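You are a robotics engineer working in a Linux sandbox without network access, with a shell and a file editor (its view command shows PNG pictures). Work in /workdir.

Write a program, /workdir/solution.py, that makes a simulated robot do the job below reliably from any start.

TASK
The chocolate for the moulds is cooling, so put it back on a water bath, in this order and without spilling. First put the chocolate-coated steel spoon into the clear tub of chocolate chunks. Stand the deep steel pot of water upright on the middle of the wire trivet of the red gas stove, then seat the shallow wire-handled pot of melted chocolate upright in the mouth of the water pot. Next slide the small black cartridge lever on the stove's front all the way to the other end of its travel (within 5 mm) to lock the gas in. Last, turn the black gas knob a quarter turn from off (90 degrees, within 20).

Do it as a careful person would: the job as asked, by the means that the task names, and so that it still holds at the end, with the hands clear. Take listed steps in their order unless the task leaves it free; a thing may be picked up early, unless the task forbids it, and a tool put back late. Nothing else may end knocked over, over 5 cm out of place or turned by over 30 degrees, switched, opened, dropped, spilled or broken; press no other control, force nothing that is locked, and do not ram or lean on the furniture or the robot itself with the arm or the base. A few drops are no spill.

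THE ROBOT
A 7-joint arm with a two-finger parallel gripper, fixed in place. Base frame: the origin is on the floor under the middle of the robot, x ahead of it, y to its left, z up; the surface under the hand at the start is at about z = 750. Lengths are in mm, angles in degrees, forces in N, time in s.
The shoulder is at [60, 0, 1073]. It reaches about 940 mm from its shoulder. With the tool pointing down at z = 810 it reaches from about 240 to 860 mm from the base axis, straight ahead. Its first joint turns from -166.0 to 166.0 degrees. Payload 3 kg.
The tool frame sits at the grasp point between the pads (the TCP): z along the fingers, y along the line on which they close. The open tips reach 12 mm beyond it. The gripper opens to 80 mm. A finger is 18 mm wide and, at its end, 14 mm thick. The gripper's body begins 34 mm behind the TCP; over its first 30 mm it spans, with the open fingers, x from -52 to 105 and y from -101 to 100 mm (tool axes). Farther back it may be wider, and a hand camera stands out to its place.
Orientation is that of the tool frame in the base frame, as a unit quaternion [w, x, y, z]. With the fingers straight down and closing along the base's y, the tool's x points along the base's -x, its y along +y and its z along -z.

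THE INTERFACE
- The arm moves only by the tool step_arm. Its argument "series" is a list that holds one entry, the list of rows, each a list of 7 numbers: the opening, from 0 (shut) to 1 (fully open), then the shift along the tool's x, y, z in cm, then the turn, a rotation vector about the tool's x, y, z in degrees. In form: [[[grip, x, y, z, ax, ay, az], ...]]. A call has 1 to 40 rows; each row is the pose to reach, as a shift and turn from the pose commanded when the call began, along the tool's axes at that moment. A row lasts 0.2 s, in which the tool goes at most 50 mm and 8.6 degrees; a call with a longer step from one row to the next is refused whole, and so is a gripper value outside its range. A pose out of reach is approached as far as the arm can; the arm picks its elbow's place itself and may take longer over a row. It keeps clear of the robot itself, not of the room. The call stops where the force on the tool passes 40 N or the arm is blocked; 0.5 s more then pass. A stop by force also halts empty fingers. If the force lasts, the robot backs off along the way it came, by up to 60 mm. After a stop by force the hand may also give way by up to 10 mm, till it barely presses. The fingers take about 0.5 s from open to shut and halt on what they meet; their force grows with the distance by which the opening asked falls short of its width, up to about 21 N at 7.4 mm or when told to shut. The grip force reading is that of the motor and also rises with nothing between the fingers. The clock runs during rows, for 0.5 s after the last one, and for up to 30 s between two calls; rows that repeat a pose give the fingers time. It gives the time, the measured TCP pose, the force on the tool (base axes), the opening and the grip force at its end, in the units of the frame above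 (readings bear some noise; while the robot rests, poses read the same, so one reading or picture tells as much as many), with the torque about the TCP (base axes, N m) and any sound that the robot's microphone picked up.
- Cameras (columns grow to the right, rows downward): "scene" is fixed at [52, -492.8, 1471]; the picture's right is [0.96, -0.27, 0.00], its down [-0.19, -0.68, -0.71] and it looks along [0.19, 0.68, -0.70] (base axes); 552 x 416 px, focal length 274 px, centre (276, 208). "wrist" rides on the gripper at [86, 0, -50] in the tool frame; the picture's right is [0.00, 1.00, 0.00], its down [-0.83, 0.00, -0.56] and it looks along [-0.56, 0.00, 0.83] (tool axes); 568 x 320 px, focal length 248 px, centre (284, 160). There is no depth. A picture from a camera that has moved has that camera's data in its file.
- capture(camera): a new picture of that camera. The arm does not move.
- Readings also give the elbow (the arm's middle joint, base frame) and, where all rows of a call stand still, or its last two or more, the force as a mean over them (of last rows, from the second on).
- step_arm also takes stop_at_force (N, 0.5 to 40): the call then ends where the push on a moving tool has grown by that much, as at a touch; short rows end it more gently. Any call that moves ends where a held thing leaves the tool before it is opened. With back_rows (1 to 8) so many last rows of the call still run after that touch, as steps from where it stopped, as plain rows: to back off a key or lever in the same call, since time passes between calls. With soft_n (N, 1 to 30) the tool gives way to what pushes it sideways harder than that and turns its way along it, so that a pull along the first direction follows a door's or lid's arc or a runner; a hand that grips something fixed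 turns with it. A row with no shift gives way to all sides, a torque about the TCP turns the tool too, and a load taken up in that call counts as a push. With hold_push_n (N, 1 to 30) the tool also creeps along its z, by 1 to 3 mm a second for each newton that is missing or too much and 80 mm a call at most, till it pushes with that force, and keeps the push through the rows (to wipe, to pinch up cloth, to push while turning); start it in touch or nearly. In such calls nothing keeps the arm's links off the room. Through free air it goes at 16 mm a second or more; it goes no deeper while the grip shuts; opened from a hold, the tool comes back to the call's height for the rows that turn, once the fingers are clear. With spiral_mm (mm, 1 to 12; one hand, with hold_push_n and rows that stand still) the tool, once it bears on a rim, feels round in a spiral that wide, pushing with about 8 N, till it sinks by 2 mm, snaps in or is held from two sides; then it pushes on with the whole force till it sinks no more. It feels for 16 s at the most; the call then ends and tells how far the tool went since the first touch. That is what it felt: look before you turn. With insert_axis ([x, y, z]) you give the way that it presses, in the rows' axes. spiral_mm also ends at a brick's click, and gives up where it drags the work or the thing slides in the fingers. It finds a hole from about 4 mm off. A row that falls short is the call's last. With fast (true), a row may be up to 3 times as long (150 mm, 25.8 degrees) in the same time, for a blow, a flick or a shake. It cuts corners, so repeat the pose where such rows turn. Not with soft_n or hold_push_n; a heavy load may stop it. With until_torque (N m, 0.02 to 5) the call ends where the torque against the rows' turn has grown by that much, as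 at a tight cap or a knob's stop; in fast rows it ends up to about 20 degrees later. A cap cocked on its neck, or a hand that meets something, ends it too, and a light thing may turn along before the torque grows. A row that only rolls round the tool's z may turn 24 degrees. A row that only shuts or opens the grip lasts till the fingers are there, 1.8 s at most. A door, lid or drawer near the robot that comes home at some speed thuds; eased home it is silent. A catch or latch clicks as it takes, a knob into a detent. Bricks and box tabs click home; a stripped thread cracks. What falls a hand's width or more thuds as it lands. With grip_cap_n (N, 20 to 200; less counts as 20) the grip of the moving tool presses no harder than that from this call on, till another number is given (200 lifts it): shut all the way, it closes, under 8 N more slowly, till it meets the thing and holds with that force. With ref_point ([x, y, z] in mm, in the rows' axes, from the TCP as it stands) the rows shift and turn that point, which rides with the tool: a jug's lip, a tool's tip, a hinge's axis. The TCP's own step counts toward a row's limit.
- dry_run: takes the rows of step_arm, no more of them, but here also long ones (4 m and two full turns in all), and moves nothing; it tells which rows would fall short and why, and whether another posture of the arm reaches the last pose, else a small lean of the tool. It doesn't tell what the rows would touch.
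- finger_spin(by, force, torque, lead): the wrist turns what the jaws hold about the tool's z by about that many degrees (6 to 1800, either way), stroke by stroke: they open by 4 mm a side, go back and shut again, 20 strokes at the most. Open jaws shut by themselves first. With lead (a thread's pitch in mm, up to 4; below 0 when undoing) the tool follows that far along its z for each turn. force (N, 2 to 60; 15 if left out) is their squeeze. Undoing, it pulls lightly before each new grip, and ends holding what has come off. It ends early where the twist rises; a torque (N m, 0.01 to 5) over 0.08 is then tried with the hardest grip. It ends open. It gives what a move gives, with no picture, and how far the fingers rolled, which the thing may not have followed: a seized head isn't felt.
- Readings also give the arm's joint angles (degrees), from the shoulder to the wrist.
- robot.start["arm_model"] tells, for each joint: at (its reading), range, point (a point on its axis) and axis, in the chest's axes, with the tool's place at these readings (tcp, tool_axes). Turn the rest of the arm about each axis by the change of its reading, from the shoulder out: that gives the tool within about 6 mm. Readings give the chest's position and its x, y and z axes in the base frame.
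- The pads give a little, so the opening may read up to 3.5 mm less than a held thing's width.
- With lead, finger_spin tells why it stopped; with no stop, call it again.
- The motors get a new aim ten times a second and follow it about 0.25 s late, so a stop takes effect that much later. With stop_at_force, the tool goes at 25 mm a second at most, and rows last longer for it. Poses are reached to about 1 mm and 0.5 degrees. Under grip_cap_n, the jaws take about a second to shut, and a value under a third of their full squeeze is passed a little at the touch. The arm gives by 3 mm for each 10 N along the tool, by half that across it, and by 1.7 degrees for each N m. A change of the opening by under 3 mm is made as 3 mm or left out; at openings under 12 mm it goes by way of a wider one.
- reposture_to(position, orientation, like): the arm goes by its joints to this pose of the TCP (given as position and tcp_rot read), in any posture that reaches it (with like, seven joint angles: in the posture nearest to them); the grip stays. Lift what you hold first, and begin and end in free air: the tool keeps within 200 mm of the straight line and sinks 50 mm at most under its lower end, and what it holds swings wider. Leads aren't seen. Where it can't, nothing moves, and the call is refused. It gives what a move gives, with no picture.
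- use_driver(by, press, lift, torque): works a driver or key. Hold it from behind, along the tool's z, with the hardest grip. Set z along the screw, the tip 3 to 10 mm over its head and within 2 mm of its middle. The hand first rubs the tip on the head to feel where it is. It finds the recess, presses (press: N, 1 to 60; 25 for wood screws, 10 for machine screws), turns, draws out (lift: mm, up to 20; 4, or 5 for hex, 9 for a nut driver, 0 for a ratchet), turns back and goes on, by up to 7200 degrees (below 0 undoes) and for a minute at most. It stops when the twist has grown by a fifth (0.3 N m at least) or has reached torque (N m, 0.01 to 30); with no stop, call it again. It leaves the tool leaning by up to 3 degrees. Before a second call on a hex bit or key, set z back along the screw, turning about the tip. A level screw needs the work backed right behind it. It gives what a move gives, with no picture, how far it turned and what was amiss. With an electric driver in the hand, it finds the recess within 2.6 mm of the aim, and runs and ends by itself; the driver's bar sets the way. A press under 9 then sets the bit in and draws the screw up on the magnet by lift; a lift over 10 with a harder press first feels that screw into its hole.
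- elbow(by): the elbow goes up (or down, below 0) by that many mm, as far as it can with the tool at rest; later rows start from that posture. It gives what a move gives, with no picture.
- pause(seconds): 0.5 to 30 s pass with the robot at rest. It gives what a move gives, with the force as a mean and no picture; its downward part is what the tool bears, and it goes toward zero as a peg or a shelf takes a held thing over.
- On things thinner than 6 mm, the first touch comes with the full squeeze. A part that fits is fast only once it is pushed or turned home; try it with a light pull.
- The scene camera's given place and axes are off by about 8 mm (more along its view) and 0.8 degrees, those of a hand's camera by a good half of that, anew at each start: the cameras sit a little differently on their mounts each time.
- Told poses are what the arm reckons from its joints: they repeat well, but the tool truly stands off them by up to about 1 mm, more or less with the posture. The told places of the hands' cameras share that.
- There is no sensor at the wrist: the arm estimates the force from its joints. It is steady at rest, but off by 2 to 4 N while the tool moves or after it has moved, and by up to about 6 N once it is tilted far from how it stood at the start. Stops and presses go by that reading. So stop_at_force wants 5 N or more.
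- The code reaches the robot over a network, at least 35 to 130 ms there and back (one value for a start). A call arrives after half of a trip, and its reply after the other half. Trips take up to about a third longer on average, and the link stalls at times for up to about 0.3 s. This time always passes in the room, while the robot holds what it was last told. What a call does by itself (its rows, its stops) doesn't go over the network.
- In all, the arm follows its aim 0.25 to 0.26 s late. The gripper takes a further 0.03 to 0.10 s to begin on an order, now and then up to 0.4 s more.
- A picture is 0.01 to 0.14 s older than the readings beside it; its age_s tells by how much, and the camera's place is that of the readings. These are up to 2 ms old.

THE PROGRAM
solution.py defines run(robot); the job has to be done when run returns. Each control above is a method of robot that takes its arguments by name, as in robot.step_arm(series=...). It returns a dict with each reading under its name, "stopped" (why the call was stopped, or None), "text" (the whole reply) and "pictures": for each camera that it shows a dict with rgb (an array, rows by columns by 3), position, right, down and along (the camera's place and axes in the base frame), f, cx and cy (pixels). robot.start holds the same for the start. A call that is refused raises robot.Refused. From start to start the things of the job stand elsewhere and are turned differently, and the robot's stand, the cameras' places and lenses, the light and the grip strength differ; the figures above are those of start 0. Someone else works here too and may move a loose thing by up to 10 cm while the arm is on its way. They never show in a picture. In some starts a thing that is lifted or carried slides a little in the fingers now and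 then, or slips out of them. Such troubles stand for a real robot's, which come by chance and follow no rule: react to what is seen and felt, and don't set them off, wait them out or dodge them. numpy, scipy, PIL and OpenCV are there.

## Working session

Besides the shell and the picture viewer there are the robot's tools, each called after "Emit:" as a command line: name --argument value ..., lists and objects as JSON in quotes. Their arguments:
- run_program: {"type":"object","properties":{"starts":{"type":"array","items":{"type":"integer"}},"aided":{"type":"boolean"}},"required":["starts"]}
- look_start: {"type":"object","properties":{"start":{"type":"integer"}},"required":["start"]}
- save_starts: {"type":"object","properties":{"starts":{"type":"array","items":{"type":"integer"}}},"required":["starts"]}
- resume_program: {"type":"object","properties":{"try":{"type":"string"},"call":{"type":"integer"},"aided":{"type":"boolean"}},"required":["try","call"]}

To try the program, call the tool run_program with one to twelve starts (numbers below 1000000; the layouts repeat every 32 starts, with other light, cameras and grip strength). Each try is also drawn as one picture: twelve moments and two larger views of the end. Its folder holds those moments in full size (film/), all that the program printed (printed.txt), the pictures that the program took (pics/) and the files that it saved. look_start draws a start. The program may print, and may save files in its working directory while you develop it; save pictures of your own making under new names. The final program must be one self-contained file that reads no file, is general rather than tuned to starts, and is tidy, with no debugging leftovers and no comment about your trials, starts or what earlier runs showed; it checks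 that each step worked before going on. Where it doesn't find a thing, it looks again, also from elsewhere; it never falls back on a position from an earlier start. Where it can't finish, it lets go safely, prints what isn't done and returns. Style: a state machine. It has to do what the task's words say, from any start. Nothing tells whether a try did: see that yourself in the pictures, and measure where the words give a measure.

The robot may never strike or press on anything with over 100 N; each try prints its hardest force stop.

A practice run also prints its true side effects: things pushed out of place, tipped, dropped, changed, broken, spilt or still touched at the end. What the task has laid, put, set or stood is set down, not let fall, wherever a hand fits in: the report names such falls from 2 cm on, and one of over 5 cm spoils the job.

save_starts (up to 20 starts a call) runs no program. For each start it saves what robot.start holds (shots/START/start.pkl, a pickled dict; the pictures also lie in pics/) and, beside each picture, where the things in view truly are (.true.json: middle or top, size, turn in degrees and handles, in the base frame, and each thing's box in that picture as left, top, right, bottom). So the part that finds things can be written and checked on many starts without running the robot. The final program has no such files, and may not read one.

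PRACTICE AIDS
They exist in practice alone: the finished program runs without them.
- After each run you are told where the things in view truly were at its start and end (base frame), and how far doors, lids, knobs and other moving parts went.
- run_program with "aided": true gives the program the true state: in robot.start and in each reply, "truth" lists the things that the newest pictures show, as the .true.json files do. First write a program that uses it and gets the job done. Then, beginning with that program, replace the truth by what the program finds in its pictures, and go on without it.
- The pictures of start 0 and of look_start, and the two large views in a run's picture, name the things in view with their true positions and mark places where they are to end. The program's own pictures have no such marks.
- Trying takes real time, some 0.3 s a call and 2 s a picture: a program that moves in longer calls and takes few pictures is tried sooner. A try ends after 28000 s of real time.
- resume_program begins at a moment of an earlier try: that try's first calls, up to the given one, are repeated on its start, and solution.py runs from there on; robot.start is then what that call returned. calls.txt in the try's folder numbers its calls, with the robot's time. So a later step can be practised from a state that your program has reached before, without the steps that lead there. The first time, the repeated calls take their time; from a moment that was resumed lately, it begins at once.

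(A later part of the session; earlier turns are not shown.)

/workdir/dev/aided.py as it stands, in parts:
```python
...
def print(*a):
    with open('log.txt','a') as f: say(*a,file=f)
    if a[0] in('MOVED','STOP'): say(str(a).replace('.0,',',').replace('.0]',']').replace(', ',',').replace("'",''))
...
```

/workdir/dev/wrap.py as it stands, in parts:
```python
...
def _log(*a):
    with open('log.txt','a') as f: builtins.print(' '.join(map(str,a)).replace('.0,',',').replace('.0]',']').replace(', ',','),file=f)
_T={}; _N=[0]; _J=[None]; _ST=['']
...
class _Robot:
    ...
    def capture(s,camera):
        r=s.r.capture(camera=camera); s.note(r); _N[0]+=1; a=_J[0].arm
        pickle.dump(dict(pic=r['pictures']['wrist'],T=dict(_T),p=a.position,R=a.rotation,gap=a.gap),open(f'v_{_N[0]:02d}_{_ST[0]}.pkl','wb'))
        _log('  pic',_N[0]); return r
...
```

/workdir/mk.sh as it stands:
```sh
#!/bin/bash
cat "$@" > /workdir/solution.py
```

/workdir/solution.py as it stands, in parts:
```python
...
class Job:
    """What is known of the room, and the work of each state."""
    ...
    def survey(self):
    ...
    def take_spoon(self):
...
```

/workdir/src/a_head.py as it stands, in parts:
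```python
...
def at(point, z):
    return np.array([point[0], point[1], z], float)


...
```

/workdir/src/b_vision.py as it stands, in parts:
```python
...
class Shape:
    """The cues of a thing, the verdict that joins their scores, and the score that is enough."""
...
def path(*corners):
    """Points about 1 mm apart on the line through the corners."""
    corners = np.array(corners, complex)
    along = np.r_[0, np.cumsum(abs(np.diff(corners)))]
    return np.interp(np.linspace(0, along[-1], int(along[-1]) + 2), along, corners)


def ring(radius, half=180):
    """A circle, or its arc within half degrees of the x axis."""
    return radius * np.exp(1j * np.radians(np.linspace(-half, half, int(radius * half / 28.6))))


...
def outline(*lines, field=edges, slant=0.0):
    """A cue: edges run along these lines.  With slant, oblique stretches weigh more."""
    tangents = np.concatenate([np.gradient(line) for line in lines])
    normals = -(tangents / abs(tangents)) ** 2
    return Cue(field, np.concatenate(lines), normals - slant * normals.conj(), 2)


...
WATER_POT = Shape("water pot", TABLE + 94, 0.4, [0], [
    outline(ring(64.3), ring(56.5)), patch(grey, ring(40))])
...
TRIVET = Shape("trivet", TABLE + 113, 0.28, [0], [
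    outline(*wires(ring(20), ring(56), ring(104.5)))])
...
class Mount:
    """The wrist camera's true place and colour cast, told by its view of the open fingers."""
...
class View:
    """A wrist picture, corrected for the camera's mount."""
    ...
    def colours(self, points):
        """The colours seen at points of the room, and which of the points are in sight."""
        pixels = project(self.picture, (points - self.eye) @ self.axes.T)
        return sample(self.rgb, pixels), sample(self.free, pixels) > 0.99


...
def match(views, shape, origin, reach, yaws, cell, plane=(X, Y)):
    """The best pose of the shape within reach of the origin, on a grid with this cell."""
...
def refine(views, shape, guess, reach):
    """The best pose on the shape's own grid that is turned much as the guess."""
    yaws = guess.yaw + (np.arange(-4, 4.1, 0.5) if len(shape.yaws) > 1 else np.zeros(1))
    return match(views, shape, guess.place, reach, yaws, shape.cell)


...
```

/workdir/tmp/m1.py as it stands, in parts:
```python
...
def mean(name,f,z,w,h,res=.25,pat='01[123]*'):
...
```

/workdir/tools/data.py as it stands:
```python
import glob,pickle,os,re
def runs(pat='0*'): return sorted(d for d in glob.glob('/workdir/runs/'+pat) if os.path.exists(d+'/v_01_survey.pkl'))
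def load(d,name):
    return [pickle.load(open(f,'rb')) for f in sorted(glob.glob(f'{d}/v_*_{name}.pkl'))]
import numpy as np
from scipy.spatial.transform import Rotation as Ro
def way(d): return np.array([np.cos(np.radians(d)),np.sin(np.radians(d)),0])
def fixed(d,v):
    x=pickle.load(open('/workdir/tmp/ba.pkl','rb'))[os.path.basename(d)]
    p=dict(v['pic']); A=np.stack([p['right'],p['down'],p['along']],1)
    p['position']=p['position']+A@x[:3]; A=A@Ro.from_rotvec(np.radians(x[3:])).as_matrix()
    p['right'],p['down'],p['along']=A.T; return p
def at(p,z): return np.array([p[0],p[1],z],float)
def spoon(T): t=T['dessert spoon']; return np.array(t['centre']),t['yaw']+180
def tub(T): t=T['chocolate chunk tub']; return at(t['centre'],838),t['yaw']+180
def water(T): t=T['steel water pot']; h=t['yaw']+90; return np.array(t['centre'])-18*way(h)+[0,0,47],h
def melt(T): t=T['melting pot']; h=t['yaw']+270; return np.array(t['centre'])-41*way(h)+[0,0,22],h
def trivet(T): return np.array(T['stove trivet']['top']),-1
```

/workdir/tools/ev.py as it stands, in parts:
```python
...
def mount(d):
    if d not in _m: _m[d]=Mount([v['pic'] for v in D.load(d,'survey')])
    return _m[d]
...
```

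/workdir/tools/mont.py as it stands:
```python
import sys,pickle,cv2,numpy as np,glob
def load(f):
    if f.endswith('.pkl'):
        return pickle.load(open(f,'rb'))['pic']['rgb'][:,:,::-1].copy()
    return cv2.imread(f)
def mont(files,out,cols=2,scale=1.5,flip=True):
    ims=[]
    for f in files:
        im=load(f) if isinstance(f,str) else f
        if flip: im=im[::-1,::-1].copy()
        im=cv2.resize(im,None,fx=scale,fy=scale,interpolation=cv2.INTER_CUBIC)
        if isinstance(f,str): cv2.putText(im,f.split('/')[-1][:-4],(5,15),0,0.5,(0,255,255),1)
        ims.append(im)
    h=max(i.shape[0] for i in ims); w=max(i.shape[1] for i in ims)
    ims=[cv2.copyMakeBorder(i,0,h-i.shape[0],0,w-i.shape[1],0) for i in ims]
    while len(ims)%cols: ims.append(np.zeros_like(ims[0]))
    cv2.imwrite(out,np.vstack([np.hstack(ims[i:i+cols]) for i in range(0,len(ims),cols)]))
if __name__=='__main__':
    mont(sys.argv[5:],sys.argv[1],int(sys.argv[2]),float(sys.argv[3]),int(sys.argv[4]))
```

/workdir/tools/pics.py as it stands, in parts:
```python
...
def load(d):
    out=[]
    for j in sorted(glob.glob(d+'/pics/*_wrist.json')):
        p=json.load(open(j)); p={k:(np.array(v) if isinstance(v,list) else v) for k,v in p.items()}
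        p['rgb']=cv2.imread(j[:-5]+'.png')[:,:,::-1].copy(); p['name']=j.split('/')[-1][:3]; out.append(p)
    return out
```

View /workdir/tmp/m.png

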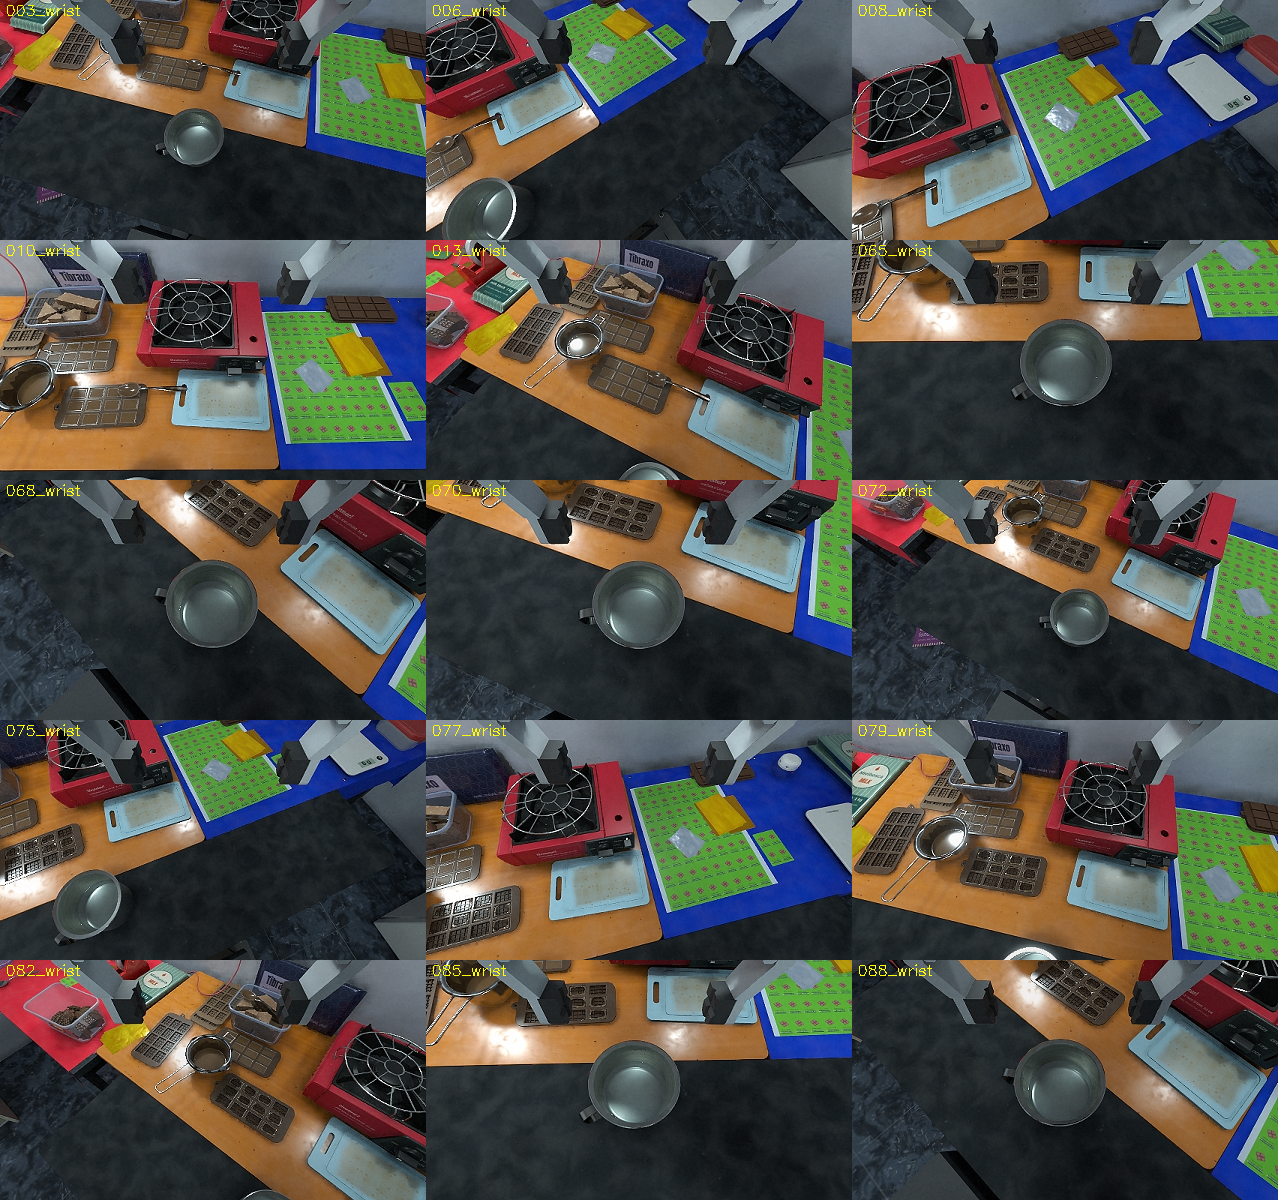

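```bash
cd /workdir && python3 - <<'E'
import sys,glob; sys.path[:0]=['.','tools']
import numpy as np, solution as S, pics, cv2
d='runs/030_start6323'
P=pics.load(d); m=S.Mount(P[1:6]); N={p['name']:p for p in P}
V=[S.View(N[k],80,m) for k in('065','068','070')]
near=np.array([380,126,S.WATER_POT.height])
for vs in (V[:2],V,V[:1],V[1:2],V[2:]):
    f=S.refine(vs,S.WATER_POT,S.match(vs,S.WATER_POT,near,130,[0],2.0),8)
    out=[]
    for cue in S.WATER_POT.cues:
        sh=S.Shape('x',0,0,[0],[cue],lambda a:a); out.append(S.match(vs,sh,f.place,1,[0],1.0).score)
    for r in (64.3,56.5):
        sh=S.Shape('x',0,0,[0],[S.outline(S.ring(r))],lambda a:a); out.append(S.match(vs,sh,f.place,1,[0],1.0).score)
    print(f,np.round(out,2))
ims=[]
for k in ('003','010','013','072','079','082'):
    v=S.View(N[k],80,m); g=np.mgrid[-100:100,-150:150].transpose(1,2,0)*1.0
    pts=np.dstack([600-g[...,0]*.8,230-g[...,1]*.8*1.4,np.full(g.shape[:2],756.)])
    im=np.clip(v.colours(pts)[0],0,255).astype(np.uint8)[:,:,::-1].copy(); cv2.putText(im,k,(5,15),0,.5,(0,255,255)); ims.append(cv2.resize(im,(420,200)))
top=np.vstack([np.hstack(ims[:3]),np.hstack(ims[3:])])
ims=[]
for v in V:
    g=np.mgrid[-100:100:.476,-100:100:.476].transpose(1,2,0)[:420,:420]
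    pts=np.dstack([380-g[...,0],126-g[...,1],np.full(g.shape[:2],S.WATER_POT.height)])
    im=np.clip(v.colours(pts)[0]*1.5,0,255).astype(np.uint8)[:,:,::-1].copy(); ims.append(im)
cv2.imwrite('tmp/m.png',np.vstack([top,np.hstack(ims)]))
E
```

```text
Found(place=array([380., 126., 844.]), yaw=0.0, score=np.float32(0.33678126)) [0.34 1.   0.34 0.35]
Found(place=array([380., 126., 844.]), yaw=0.0, score=np.float32(0.3422444)) [0.34 1.   0.34 0.35]
Found(place=array([380., 126., 844.]), yaw=0.0, score=np.float32(0.34751296)) [0.35 1.   0.34 0.37]
Found(place=array([380., 125., 844.]), yaw=0.0, score=np.float32(0.3308328)) [0.33 1.   0.34 0.36]
Found(place=array([380., 126., 844.]), yaw=0.0, score=np.float32(0.35317063)) [0.35 1.   0.33 0.38]
```

View /workdir/tmp/m.png

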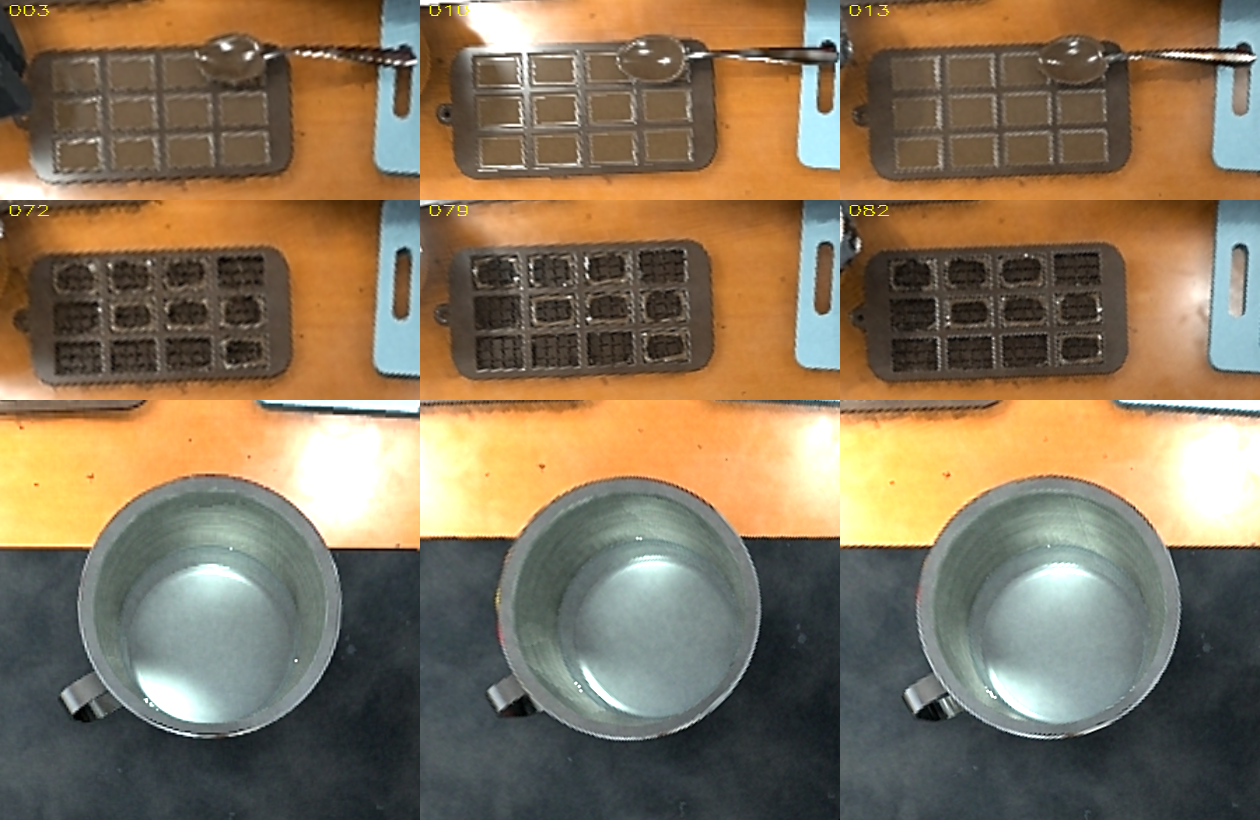

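```bash
cd /workdir && cat > tools/prof.py <<'E'
import sys,glob,pickle,os; sys.path[:0]=['.','tools']
import numpy as np, solution as S, pics, cv2
from multiprocessing import Pool
def one(d):
    P=pics.load(d); m=S.Mount(P[1:6]); V=[S.View(p,80,m) for p in P[1:6]]
    w=S.match(V,S.WATER_POT,S.at(600*S.X,844),650,[0],2.0)
    # the two close looks: pictures whose axis passes near the pot at ~250 mm
    C=[]
    for p in P[6:]:
        t=p['position']+250*p['along']
        if np.linalg.norm(t-w.place)<20: C.append(S.View(p,80,m))
    C=C[:2]
    f=S.refine(C,S.WATER_POT,S.match(C,S.WATER_POT,w.place,130,[0],2.0),8)
    R=np.arange(52,69,.5); sc=[S.match(C,S.Shape('x',0,0,[0],[S.outline(S.ring(r))],lambda a:a),f.place,1,[0],0.5).score for r in R]
    R1=np.arange(52,69,.5); s1=[S.match(C,S.Shape('x',0,0,[0],[S.outline(S.ring(r))],lambda a:a),f.place,1,[0],1.0).score for r in R]
    s1=np.array(s1); i=R<60
    zs=[(S.refine(C,S.WATER_POT,f._replace(place=f.place+dz*S.Z),8).score,dz) for dz in range(-12,13,2)]
    return f"{d[-4:]} z{m.shift[2]:5.1f} survey {w.score:.2f} close {f.score:.2f} inner {R[i][s1[i].argmax()]} {s1[i].max():.2f} outer {R[~i][s1[~i].argmax()]} {s1[~i].max():.2f} best dz {max(zs)[1]} {max(zs)[0]:.2f}"
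if __name__=='__main__':
    cv2.setNumThreads(1)
    with Pool(os.cpu_count()) as p: print('\n'.join(p.map(one,sorted(glob.glob('runs/029_*')+glob.glob('runs/030_*')))))
E
nproc; time python3 tools/prof.py
```

```text
2
4000 z  9.5 survey 0.49 close 0.58 inner 56.0 0.48 outer 64.5 0.76 best dz 2 0.58
4101 z -0.6 survey 0.53 close 0.59 inner 56.0 0.60 outer 64.5 0.72 best dz 0 0.59
4202 z -2.2 survey 0.45 close 0.51 inner 57.5 0.42 outer 64.5 0.72 best dz 2 0.52
4303 z -4.8 survey 0.61 close 0.62 inner 56.5 0.63 outer 65.0 0.72 best dz 2 0.68
4404 z  5.5 survey 0.45 close 0.54 inner 56.5 0.53 outer 64.5 0.59 best dz 0 0.54
4505 z 15.3 survey 0.50 close 0.64 inner 56.5 0.63 outer 64.5 0.72 best dz 0 0.64
4606 z -1.0 survey 0.57 close 0.56 inner 56.5 0.51 outer 64.5 0.63 best dz 2 0.58
4707 z -9.5 survey 0.57 close 0.70 inner 56.5 0.62 outer 64.5 0.79 best dz 0 0.70
4808 z -1.8 survey 0.48 close 0.59 inner 56.0 0.61 outer 64.5 0.70 best dz 2 0.60
4909 z -4.1 survey 0.47 close 0.52 inner 57.5 0.49 outer 64.5 0.71 best dz 2 0.52
5010 z -8.9 survey 0.53 close 0.65 inner 56.5 0.56 outer 64.5 0.72 best dz 0 0.65
5111 z  8.6 survey 0.59 close 0.54 inner 56.0 0.45 outer 64.0 0.65 best dz 0 0.54
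5212 z -0.3 survey 0.54 close 0.57 inner 56.0 0.54 outer 64.5 0.66 best dz 2 0.58
5313 z -3.0 survey 0.45 close 0.58 inner 56.5 0.56 outer 64.5 0.70 best dz 0 0.58
5414 z -6.4 survey 0.49 close 0.55 inner 57.0 0.51 outer 64.5 0.60 best dz 2 0.61
5515 z  1.1 survey 0.49 close 0.61 inner 56.5 0.54 outer 64.5 0.73 best dz 2 0.61
5616 z  8.3 survey 0.47 close 0.51 inner 57.5 0.48 outer 64.5 0.63 best dz 2 0.53
5717 z  2.5 survey 0.45 close 0.52 inner 56.5 0.47 outer 65.0 0.75 best dz 2 0.58
5818 z  4.7 survey 0.50 close 0.52 inner 57.5 0.54 outer 64.5 0.70 best dz 2 0.53
5919 z -8.3 survey 0.62 close 0.56 inner 56.0 0.47 outer 64.5 0.69 best dz 0 0.56
6020 z 10.0 survey 0.57 close 0.59 inner 56.0 0.52 outer 64.5 0.69 best dz 0 0.59
6121 z -3.2 survey 0.48 close 0.49 inner 57.0 0.45 outer 65.0 0.55 best dz 2 0.53
6222 z -9.7 survey 0.60 close 0.58 inner 56.5 0.50 outer 64.5 0.72 best dz 2 0.60
6323 z-10.5 survey 0.43 close 0.34 inner 55.5 0.53 outer 63.0 0.62 best dz -4 0.48
real	0m29.225s
user	0m52.659s
sys	0m1.991s
```

```bash
cd /workdir && python3 - <<'E'
import sys,glob; sys.path[:0]=['.','tools']
import numpy as np, solution as S, pics, cv2
rows=[]
for d,(mx,my) in [('runs/030_start6323',(589,275)),('runs/029_start4000',(589,225)),('runs/029_start4707',(589,275)),('runs/030_start5717',(589,225)),('runs/030_start5818',(589,-75))]:
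    P=pics.load(d); m=S.Mount(P[1:6]); ims=[]
    g=np.mgrid[-40:40,-75:75].transpose(1,2,0)*1.6
    pts=np.dstack([mx-g[...,0],my-g[...,1],np.full(g.shape[:2],756.)])
    for p in P:
        v=S.View(p,80,m); c,s=v.colours(pts)
        if s.mean()>.6:
            im=np.clip(c,0,255).astype(np.uint8)[:,:,::-1].copy(); cv2.putText(im,d[-4:]+' '+p['name'],(2,10),0,.35,(0,255,255)); ims.append(im)
    ims=ims[2:18]; ims+= [np.zeros_like(ims[0])]*(16-len(ims))
    rows+= [np.hstack(ims[:8]),np.hstack(ims[8:])]
cv2.imwrite('tmp/m.png',np.vstack(rows))
E
```

```text
(no output)
```

View /workdir/tmp/m.png

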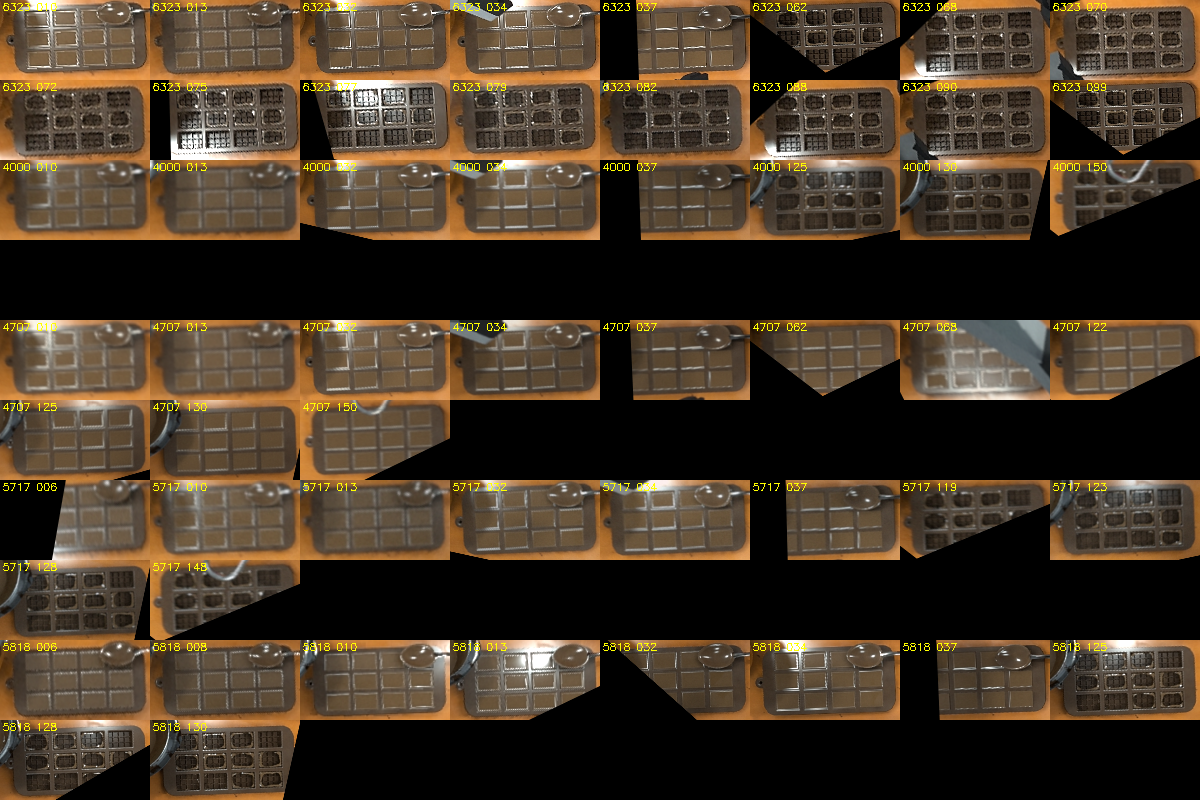

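```bash
cd /workdir && cp solution.py tmp/solution_v2.py && cat > dev/e7.py <<'E'

_step=_Robot.step_arm
def _step2(s,series,**kw):
    r=_step(s,series,**kw)
    if _ST[0]=='take_spoon':
        s.capture('wrist'); _log('   mould',_T.get('filled mould'),'spoon',_T.get('dessert spoon'), r.get('sound'), r['text'][-200:].replace('\n',' '))
    return r
_Robot.step_arm=_step2
def run(robot):
    job=Job(_Robot(robot)); _J[0]=job
    _ST[0]='survey'; Job.survey(job); _ST[0]='take_spoon'; Job.take_spoon(job)
E
./mk.sh src/*.py dev/wrap.py dev/e7.py; python3 - <<'E'
import sys,glob,pickle; sys.path[:0]=['/workdir/tools']
import data
for d in data.runs('028_start2045'):
    v=data.load(d,'take_melting_pot')[-1]
    print({k:x for k,x in v['T'].items() if 'mould' in k or 'choc' in k})
    print(list(v['T']))
E
```

```text
{'chocolate chunk tub': {'name': 'chocolate chunk tub', 'centre': [844.0, 46.0, 794.0], 'size': [190.0, 138.0, 88.0], 'yaw': -84.0, 'tilt': 0, 'foot_top_z': [750.0, 838.0]}, 'filled mould': {'name': 'filled mould', 'centre': [727.0, 34.0, 753.0], 'size': [107.0, 224.0, 7.0], 'yaw': 4.0, 'tilt': 0, 'foot_top_z': [750.0, 757.0]}, 'pointed chocolate chunk': {'name': 'pointed chocolate chunk', 'centre': [798.0, 58.0, 834.0], 'size': [40.0, 22.0, 11.0], 'yaw': -85.0, 'tilt': 0, 'foot_top_z': [829.0, 840.0]}, 'chocolate slab': {'name': 'chocolate slab', 'centre': [820.0, 44.0, 791.0], 'size': [150.0, 52.0, 25.0], 'yaw': -85.0, 'tilt': 0, 'foot_top_z': [779.0, 804.0]}, 'chocolate wedge': {'name': 'chocolate wedge', 'centre': [835.0, 96.0, 815.0], 'size': [53.0, 68.0, 23.0], 'yaw': -83.0, 'tilt': 0, 'foot_top_z': [804.0, 827.0]}, 'long chocolate shard': {'name': 'long chocolate shard', 'centre': [864.0, 27.0, 822.0], 'size': [119.0, 67.0, 22.0], 'yaw': -81.0, 'tilt':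 8, 'foot_top_z': [802.0, 843.0]}, 'glossy mould': {'name': 'glossy mould', 'centre': [621.0, 263.0, 753.0], 'size': [107.0, 224.0, 7.0], 'yaw': -83.0, 'tilt': 0, 'foot_top_z': [750.0, 757.0]}, 'dark chocolate pack': {'name': 'dark chocolate pack', 'centre': [962.0, -14.0, 826.0], 'size': [310.0, 150.0, 26.0], 'yaw': -91.0, 'tilt': 76, 'foot_top_z': [750.0, 902.0]}, 'chocolate chip': {'name': 'chocolate chip', 'centre': [846.0, 68.0, 813.0], 'size': [11.0, 7.0, 6.0], 'yaw': 110.0, 'tilt': 0, 'foot_top_z': [810.0, 816.0]}}
['dessert spoon', 'chocolate chunk tub', 'steel water pot', 'stove trivet', 'melting pot', 'water bath', 'cartridge lever', 'gas knob', 'filled mould', 'wire trivet', 'chopping board', 'pointed chocolate chunk', 'chocolate slab', 'chocolate wedge', 'long chocolate shard', 'glossy mould', 'gold pouch', 'portable gas stove', 'cartridge cover', 'dark chocolate pack', 'gas cartridge', 'foil wrapper', 'chocolate chip']
```

Emit:
run_program --starts '[4000]' --aided true

```text
start 4000: the program ran to its end; ended at 70 s after 45 calls; force stops 0; side effects: spoon is still touched; picture: runs/031_start4000/film.png
truly, at the start (base frame, mm): dessert spoon middle [628.0, 99.0, 764.0], turned -89.0 degrees; chocolate chunk tub middle [844.0, 346.0, 794.0], turned -84.0 degrees; steel water pot middle [349.0, -246.0, 797.0], turned 167.0 degrees; stove trivet top [806.0, 1.0, 865.0], turned -90.0 degrees; melting pot middle [588.0, 393.0, 784.0], turned -100.0 degrees; water bath top [353.0, -228.0, 790.0], turned -171.0 degrees; cartridge lever middle [669.0, -163.0, 818.0], slid to 0.0 (shut 0.0, open 34.0); gas knob middle [669.0, -107.0, 798.0], turned to 0.0 degrees (shut 0.0, open 170.0); filled mould middle [589.0, 225.0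, 753.0], turned 2.0 degrees
truly, at the end (base frame, mm): dessert spoon middle [622.0, 97.0, 940.0], turned -81.0 degrees; chocolate chunk tub middle [844.0, 346.0, 794.0], turned -84.0 degrees; steel water pot middle [349.0, -246.0, 797.0], turned 167.0 degrees; stove trivet top [806.0, 1.0, 865.0], turned -90.0 degrees; melting pot middle [588.0, 393.0, 784.0], turned -100.0 degrees; water bath top [353.0, -228.0, 790.0], turned -171.0 degrees; gas knob middle [669.0, -107.0, 798.0], turned to 0.0 degrees (shut 0.0, open 170.0); wire trivet middle [812.0, 9.0, 853.0], turned -90.0 degrees; portable gas stove middle [810.0, -27.0, 806.0], turned -91.0 degrees; filled mould middle [589.0, 225.0, 753.0], turned 2.0 degrees; chopping board middle [608.0, -75.0, 754.0], turned -93.0 degrees; cartridge cover middle [817.0, -160.0, 832.0], turned to -0.0 degrees (shut 0.0, open 100.0); filled mould middle [727.0, 334.0, 753.0], turned 4.0 degrees; chocolate slab middle [814.0, 352.0, 816.0], turned -85.0 degrees; pointed chocolate chunk middle [801.0, 357.0, 834.0], turned -85.0 degrees; long chocolate shard middle [864.0, 327.0, 822.0], turned -82.0 degrees
truly, parts that move: cartridge lever slides from 0 (shut) to 34 (open) mm: 0 at the start, 0 to 0 on the way, 0 at the end; gas knob turns from 0 (shut) to 170 (open) degrees: 0 at the start, 0 to 0 on the way, 0 at the end; cartridge cover turns from 0 (shut) to 100 (open) degrees: -0 at the start, -0 to -0 on the way, -0 at the end
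```

```bash
cd /workdir && grep -v mould runs/031_start4000/log.txt | tail -32 | cut -c1-200; grep mould runs/031_start4000/log.txt | cut -c1-420 | tail -6; ls runs/031_start4000/*.pkl | tail -9; python3 tools/mont.py tmp/m.png 2 1.1 1 $(ls runs/031_start4000/v_*.pkl | tail -6)
```

```text
  step 2  t 43.1 [793.4,287.3,1014.1] f [-0.4,0.1,0.7] gap 80.1 q [14,48,12,58,-7,70,-22]  
  pic 10
  step 15  t 46.7 [621.7,97.1,1016.4] f [0,0.7,0] gap 80.1 q [5,15,3,104,5,75,19]  
  pic 11
  step 3  t 47.9 [622.8,96.3,931] f [-1.7,-0.9,2.4] gap 80.1 q [5,22,3,108,5,66,18]  
  pic 12
  pic 13
  step 11  t 50.8 [624.4,88.8,932.1] f [-0.8,-0.7,0.9] gap 80.1 q [5,21,6,109,-8,65,-16]  
  pic 14
  pic 15
    match spoon 2 reach 130 [630,96,766] 90.0 0.33
    match spoon 2 reach 8 [630,96,766] 92.0 0.35
  step 15  t 54.9 [629.3,100.5,889.5] f [0.6,-1.1,0.8] gap 80.1 q [3,22,11,118,-27,47,-59]  
  pic 16
  pic 17
    match spoon 1 reach 45 [628,96,766] 90.0 0.38
    room -36.8
    room -9.862
    room -43.372
    room 8.519
    room -43.144
    room 8.519
  step 11  t 57.9 [626.8,76,838.8] f [-0.1,0.1,0.8] gap 26.1 q [21,27,-22,132,-57,-9,-27]  
  pic 18
  step 22 8 t 63.0 [626.3,76.5,774.8] f [0.1,-0.5,1.6] gap 26.1 q [33,41,-33,129,-50,-20,-27]  
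  pic 19
  step 5  t 64.8 [626.2,76.4,774.7] f [0.5,-0.7,1.2] gap 1.8 q [33,41,-33,129,-50,-20,-27]  
  pic 20
  step 8  t 67.0 [626.7,75.9,804.6] f [0.4,0.4,0.2] gap 1.8 q [29,34,-30,130,-54,-16,-27]  ([623,98,799],-81,62)
  pic 21
  step 13  t 70.2 [625.6,75.6,945.4] f [-0.9,0.5,-0.5] gap 1.8 q [-7,9,11,138,-33,6,-55]  ([622,97,940],-81,62)
  pic 22
   mould {'name': 'filled mould','centre': [727,334,753],'size': [107,224,7],'yaw': 4,'tilt': 0,'foot_top_z': [750,757]} spoon {'name': 'dessert spoon','centre': [628,99,764],'size': [175,37,16],'yaw': -89,'tilt': 1,'foot_top_z': [755,774]} None  47.3,-59.3] elbow: [250.9,24.9,1337] joints allow a turn about the tool's z of: [230,-160] chest position: [0.1,0,1073] chest axes: [[1,0,0],[0,1,0],[0,0,1]]
   mould {'name': 'filled mould','centre': [727,334,753],'size': [107,224,7],'yaw': 4,'tilt': 0,'foot_top_z': [750,757]} spoon {'name': 'dessert spoon','centre': [628,99,764],'size': [175,37,16],'yaw': -89,'tilt': 1,'foot_top_z': [755,774]} None  -9.2,-27.4] elbow: [267.9,47,1319.9] joints allow a turn about the tool's z of: [270,-200] chest position: [0.1,0,1073] chest axes: [[1,0,0],[0,1,0],[0,0,1]]
   mould {'name': 'filled mould','centre': [727,334,753],'size': [107,224,7],'yaw': 4,'tilt': 0,'foot_top_z': [750,757]} spoon {'name': 'dessert spoon','centre': [628,99,764],'size': [175,37,16],'yaw': -89,'tilt': 1,'foot_top_z': [755,774]} None 20.3,-26.7] elbow: [301.9,101.9,1265.9] joints allow a turn about the tool's z of: [280,-210] chest position: [0.1,0,1073] chest axes: [[1,0,0],[0,1,0],[0,0,1]]
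   mould {'name': 'filled mould','centre': [727,334,753],'size': [107,224,7],'yaw': 4,'tilt': 0,'foot_top_z': [750,757]} spoon {'name': 'dessert spoon','centre': [623,99,769],'size': [175,37,16],'yaw': -81,'tilt': 62,'foot_top_z': [748,790]} None 20.3,-26.7] elbow: [302,103.1,1266] joints allow a turn about the tool's z of: [280,-210] chest position: [0.1,0,1073] chest axes: [[1,0,0],[0,1,0],[0,0,1]]
   mould {'name': 'filled mould','centre': [727,334,753],'size': [107,224,7],'yaw': 4,'tilt': 0,'foot_top_z': [750,757]} spoon {'name': 'dessert spoon','centre': [623,98,799],'size': [175,37,16],'yaw': -81,'tilt': 62,'foot_top_z': [778,820]} None -15.7,-26.6] elbow: [288,79.9,1293.1] joints allow a turn about the tool's z of: [280,-220] chest position: [0.1,0,1073] chest axes: [[1,0,0],[0,1,0],[0,0,1]]
   mould {'name': 'filled mould','centre': [727,334,753],'size': [107,224,7],'yaw': 4,'tilt': 0,'foot_top_z': [750,757]} spoon {'name': 'dessert spoon','centre': [622,97,940],'size': [175,37,16],'yaw': -81,'tilt': 62,'foot_top_z': [918,961]} None 54.6] elbow: [189,-1.1,1372.7] joints allow a turn about the tool's z of: [250,-180] chest position: [-0,0,1073] chest axes: [[1,0,0.0001],[0,1,0],[-0.0001,0,1]]
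runs/031_start4000/v_14_take_spoon.pkl
runs/031_start4000/v_15_take_spoon.pkl
runs/031_start4000/v_16_take_spoon.pkl
runs/031_start4000/v_17_take_spoon.pkl
runs/031_start4000/v_18_take_spoon.pkl
runs/031_start4000/v_19_take_spoon.pkl
runs/031_start4000/v_20_take_spoon.pkl
runs/031_start4000/v_21_take_spoon.pkl
runs/031_start4000/v_22_take_spoon.pkl
```

View /workdir/tmp/m.png

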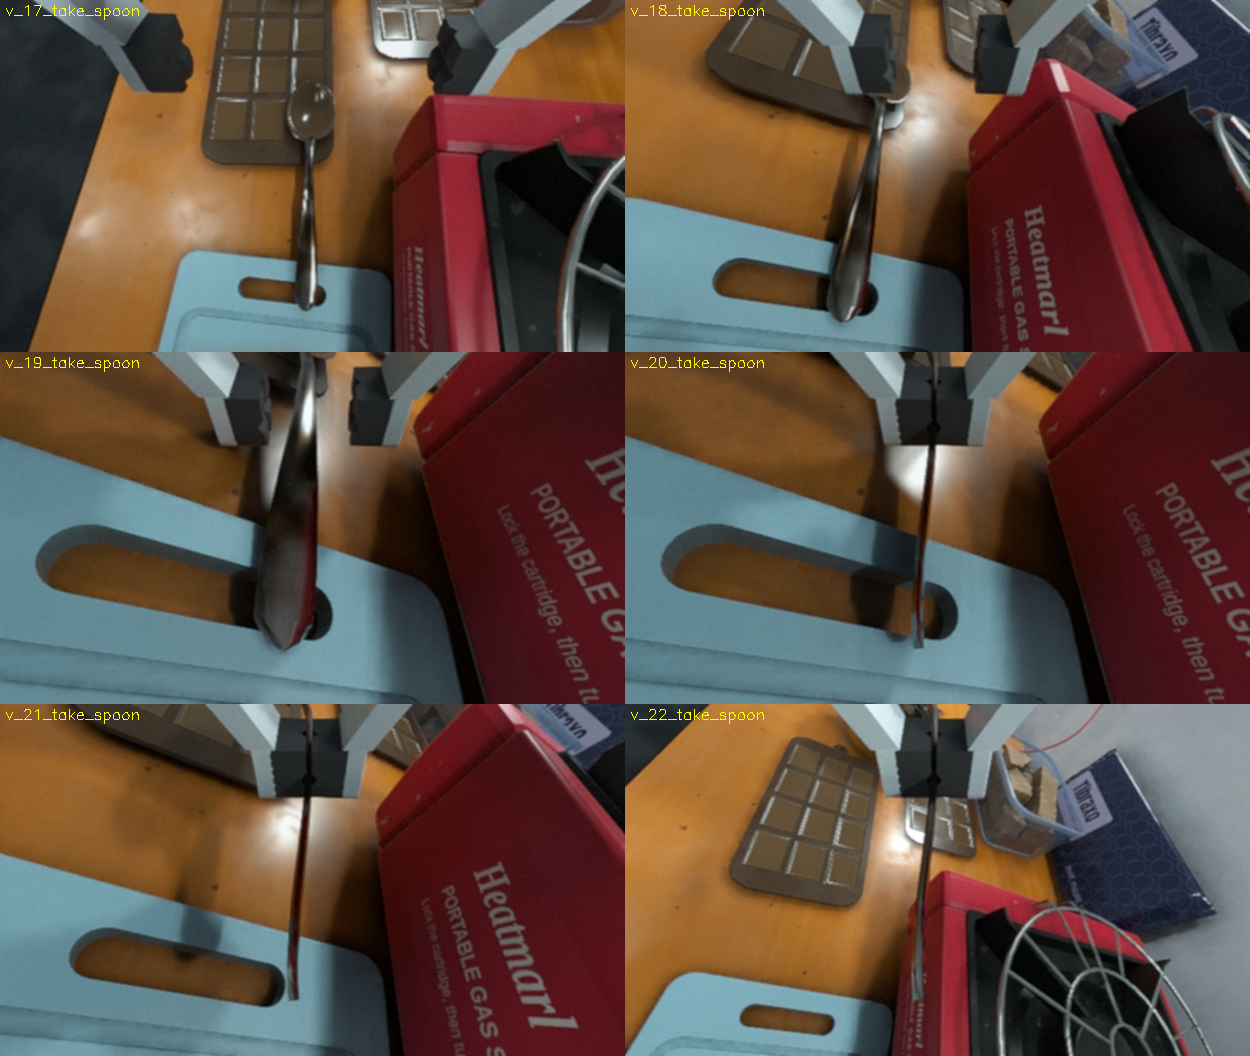

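```bash
cd /workdir && cat > tools/mould.py <<'E'
import sys,glob,re,pickle,os; sys.path[:0]=['.','tools']
import numpy as np, solution as S, pics, cv2
def mounts(d,P):
    f=d+'/mount.pkl'
    if not os.path.exists(f):
        m=S.Mount(P[1:6]); pickle.dump(m.__dict__,open(f,'wb'))
    m=S.Mount.__new__(S.Mount); m.__dict__=pickle.load(open(f,'rb')); return m
rows=[]
for d in sum((sorted(glob.glob('runs/'+a+'_*')) for a in sys.argv[1:]),[]):
    P=pics.load(d); m=mounts(d,P); V=[S.View(p,80,m) for p in P[1:6]]
    t=S.match(V,S.TRIVET,S.at(600*S.X,S.TRIVET.height),650,[0],2.0).place
    mx,my=t[0]-217,t[1]+224
    ims=[]
    g=np.mgrid[-30:30,-60:60].transpose(1,2,0)*2.
    pts=np.dstack([mx-g[...,0],my-g[...,1],np.full(g.shape[:2],756.)])
    for p in P[12:]:
        v=S.View(p,80,m); c,s=v.colours(pts)
        if s.mean()>.25:
            im=np.clip(c,0,255).astype(np.uint8)[:,:,::-1].copy(); cv2.putText(im,d[-4:]+' '+p['name'],(2,10),0,.35,(0,255,255)); ims.append(im)
    ims=ims[:5]; ims+= [np.zeros_like(ims[0])]*(5-len(ims))
    rows.append(np.hstack(ims))
if len(rows)%2: rows.append(rows[0]*0)
cv2.imwrite('tmp/m.png',np.vstack([np.hstack(rows[i:i+2]) for i in range(0,len(rows),2)]))
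E
python3 tools/mould.py 029 030
```

```text
(no output)
```

View /workdir/tmp/m.png

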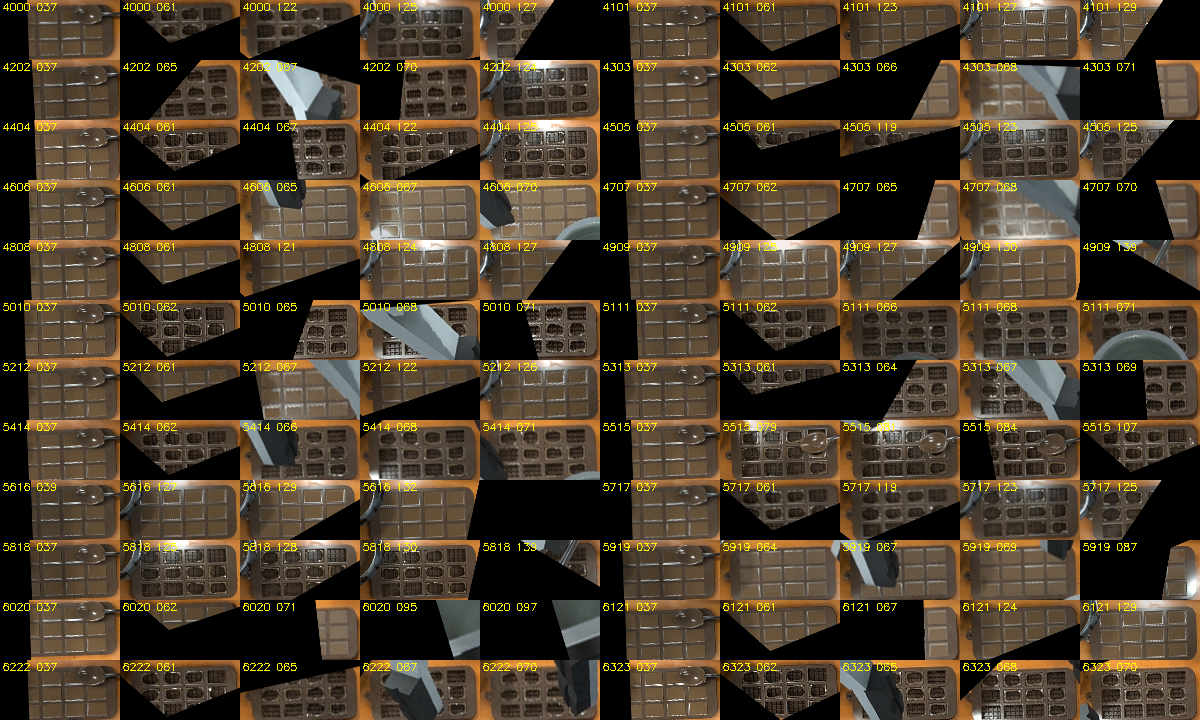

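```bash
cd /workdir && python3 - <<'E'
import cv2,numpy as np
ims=[]
for f in ('runs/030_start5515/pics/037_wrist.png','runs/030_start5515/pics/084_wrist.png','runs/030_start5515/pics/034_wrist.png','runs/030_start5515/pics/081_wrist.png'):
    im=cv2.imread(f)[::-1,::-1]
    im=im[0:200,150:360] if f[-13:-10] in('037','084') else im[20:220,60:270]
    ims.append(cv2.resize(np.clip(im*1.4,0,255).astype(np.uint8),None,fx=3,fy=2.4,interpolation=cv2.INTER_CUBIC))
cv2.imwrite('tmp/m.png',np.vstack([np.hstack(ims[:2]),np.hstack(ims[2:])]))
E
ls shots/0 shots/0/pics; python3 -c "
import json
for f in ('000_scene','000_wrist'):
    d=json.load(open('/workdir/shots/0/pics/%s.true.json'%f))
    d=d if isinstance(d,list) else d.get('things',d)
    for t in d: 
        if 'mould' in str(t): print(t)
"
```

```text
shots/0:
pics
start.pkl

shots/0/pics:
000_scene.json
000_scene.png
000_scene.true.json
000_wrist.json
000_wrist.png
000_wrist.true.json
{'name': 'filled mould', 'centre': [589.0, 225.0, 753.0], 'size': [107.0, 224.0, 7.0], 'yaw': 2.0, 'tilt': 0, 'foot_top_z': [750.0, 757.0], 'box': [340, 171, 389, 209]}
{'name': 'filled mould', 'centre': [589.0, 225.0, 753.0], 'size': [107.0, 224.0, 7.0], 'yaw': 2.0, 'tilt': 0, 'foot_top_z': [750.0, 757.0], 'box': [268, 161, 382, 205]}
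```

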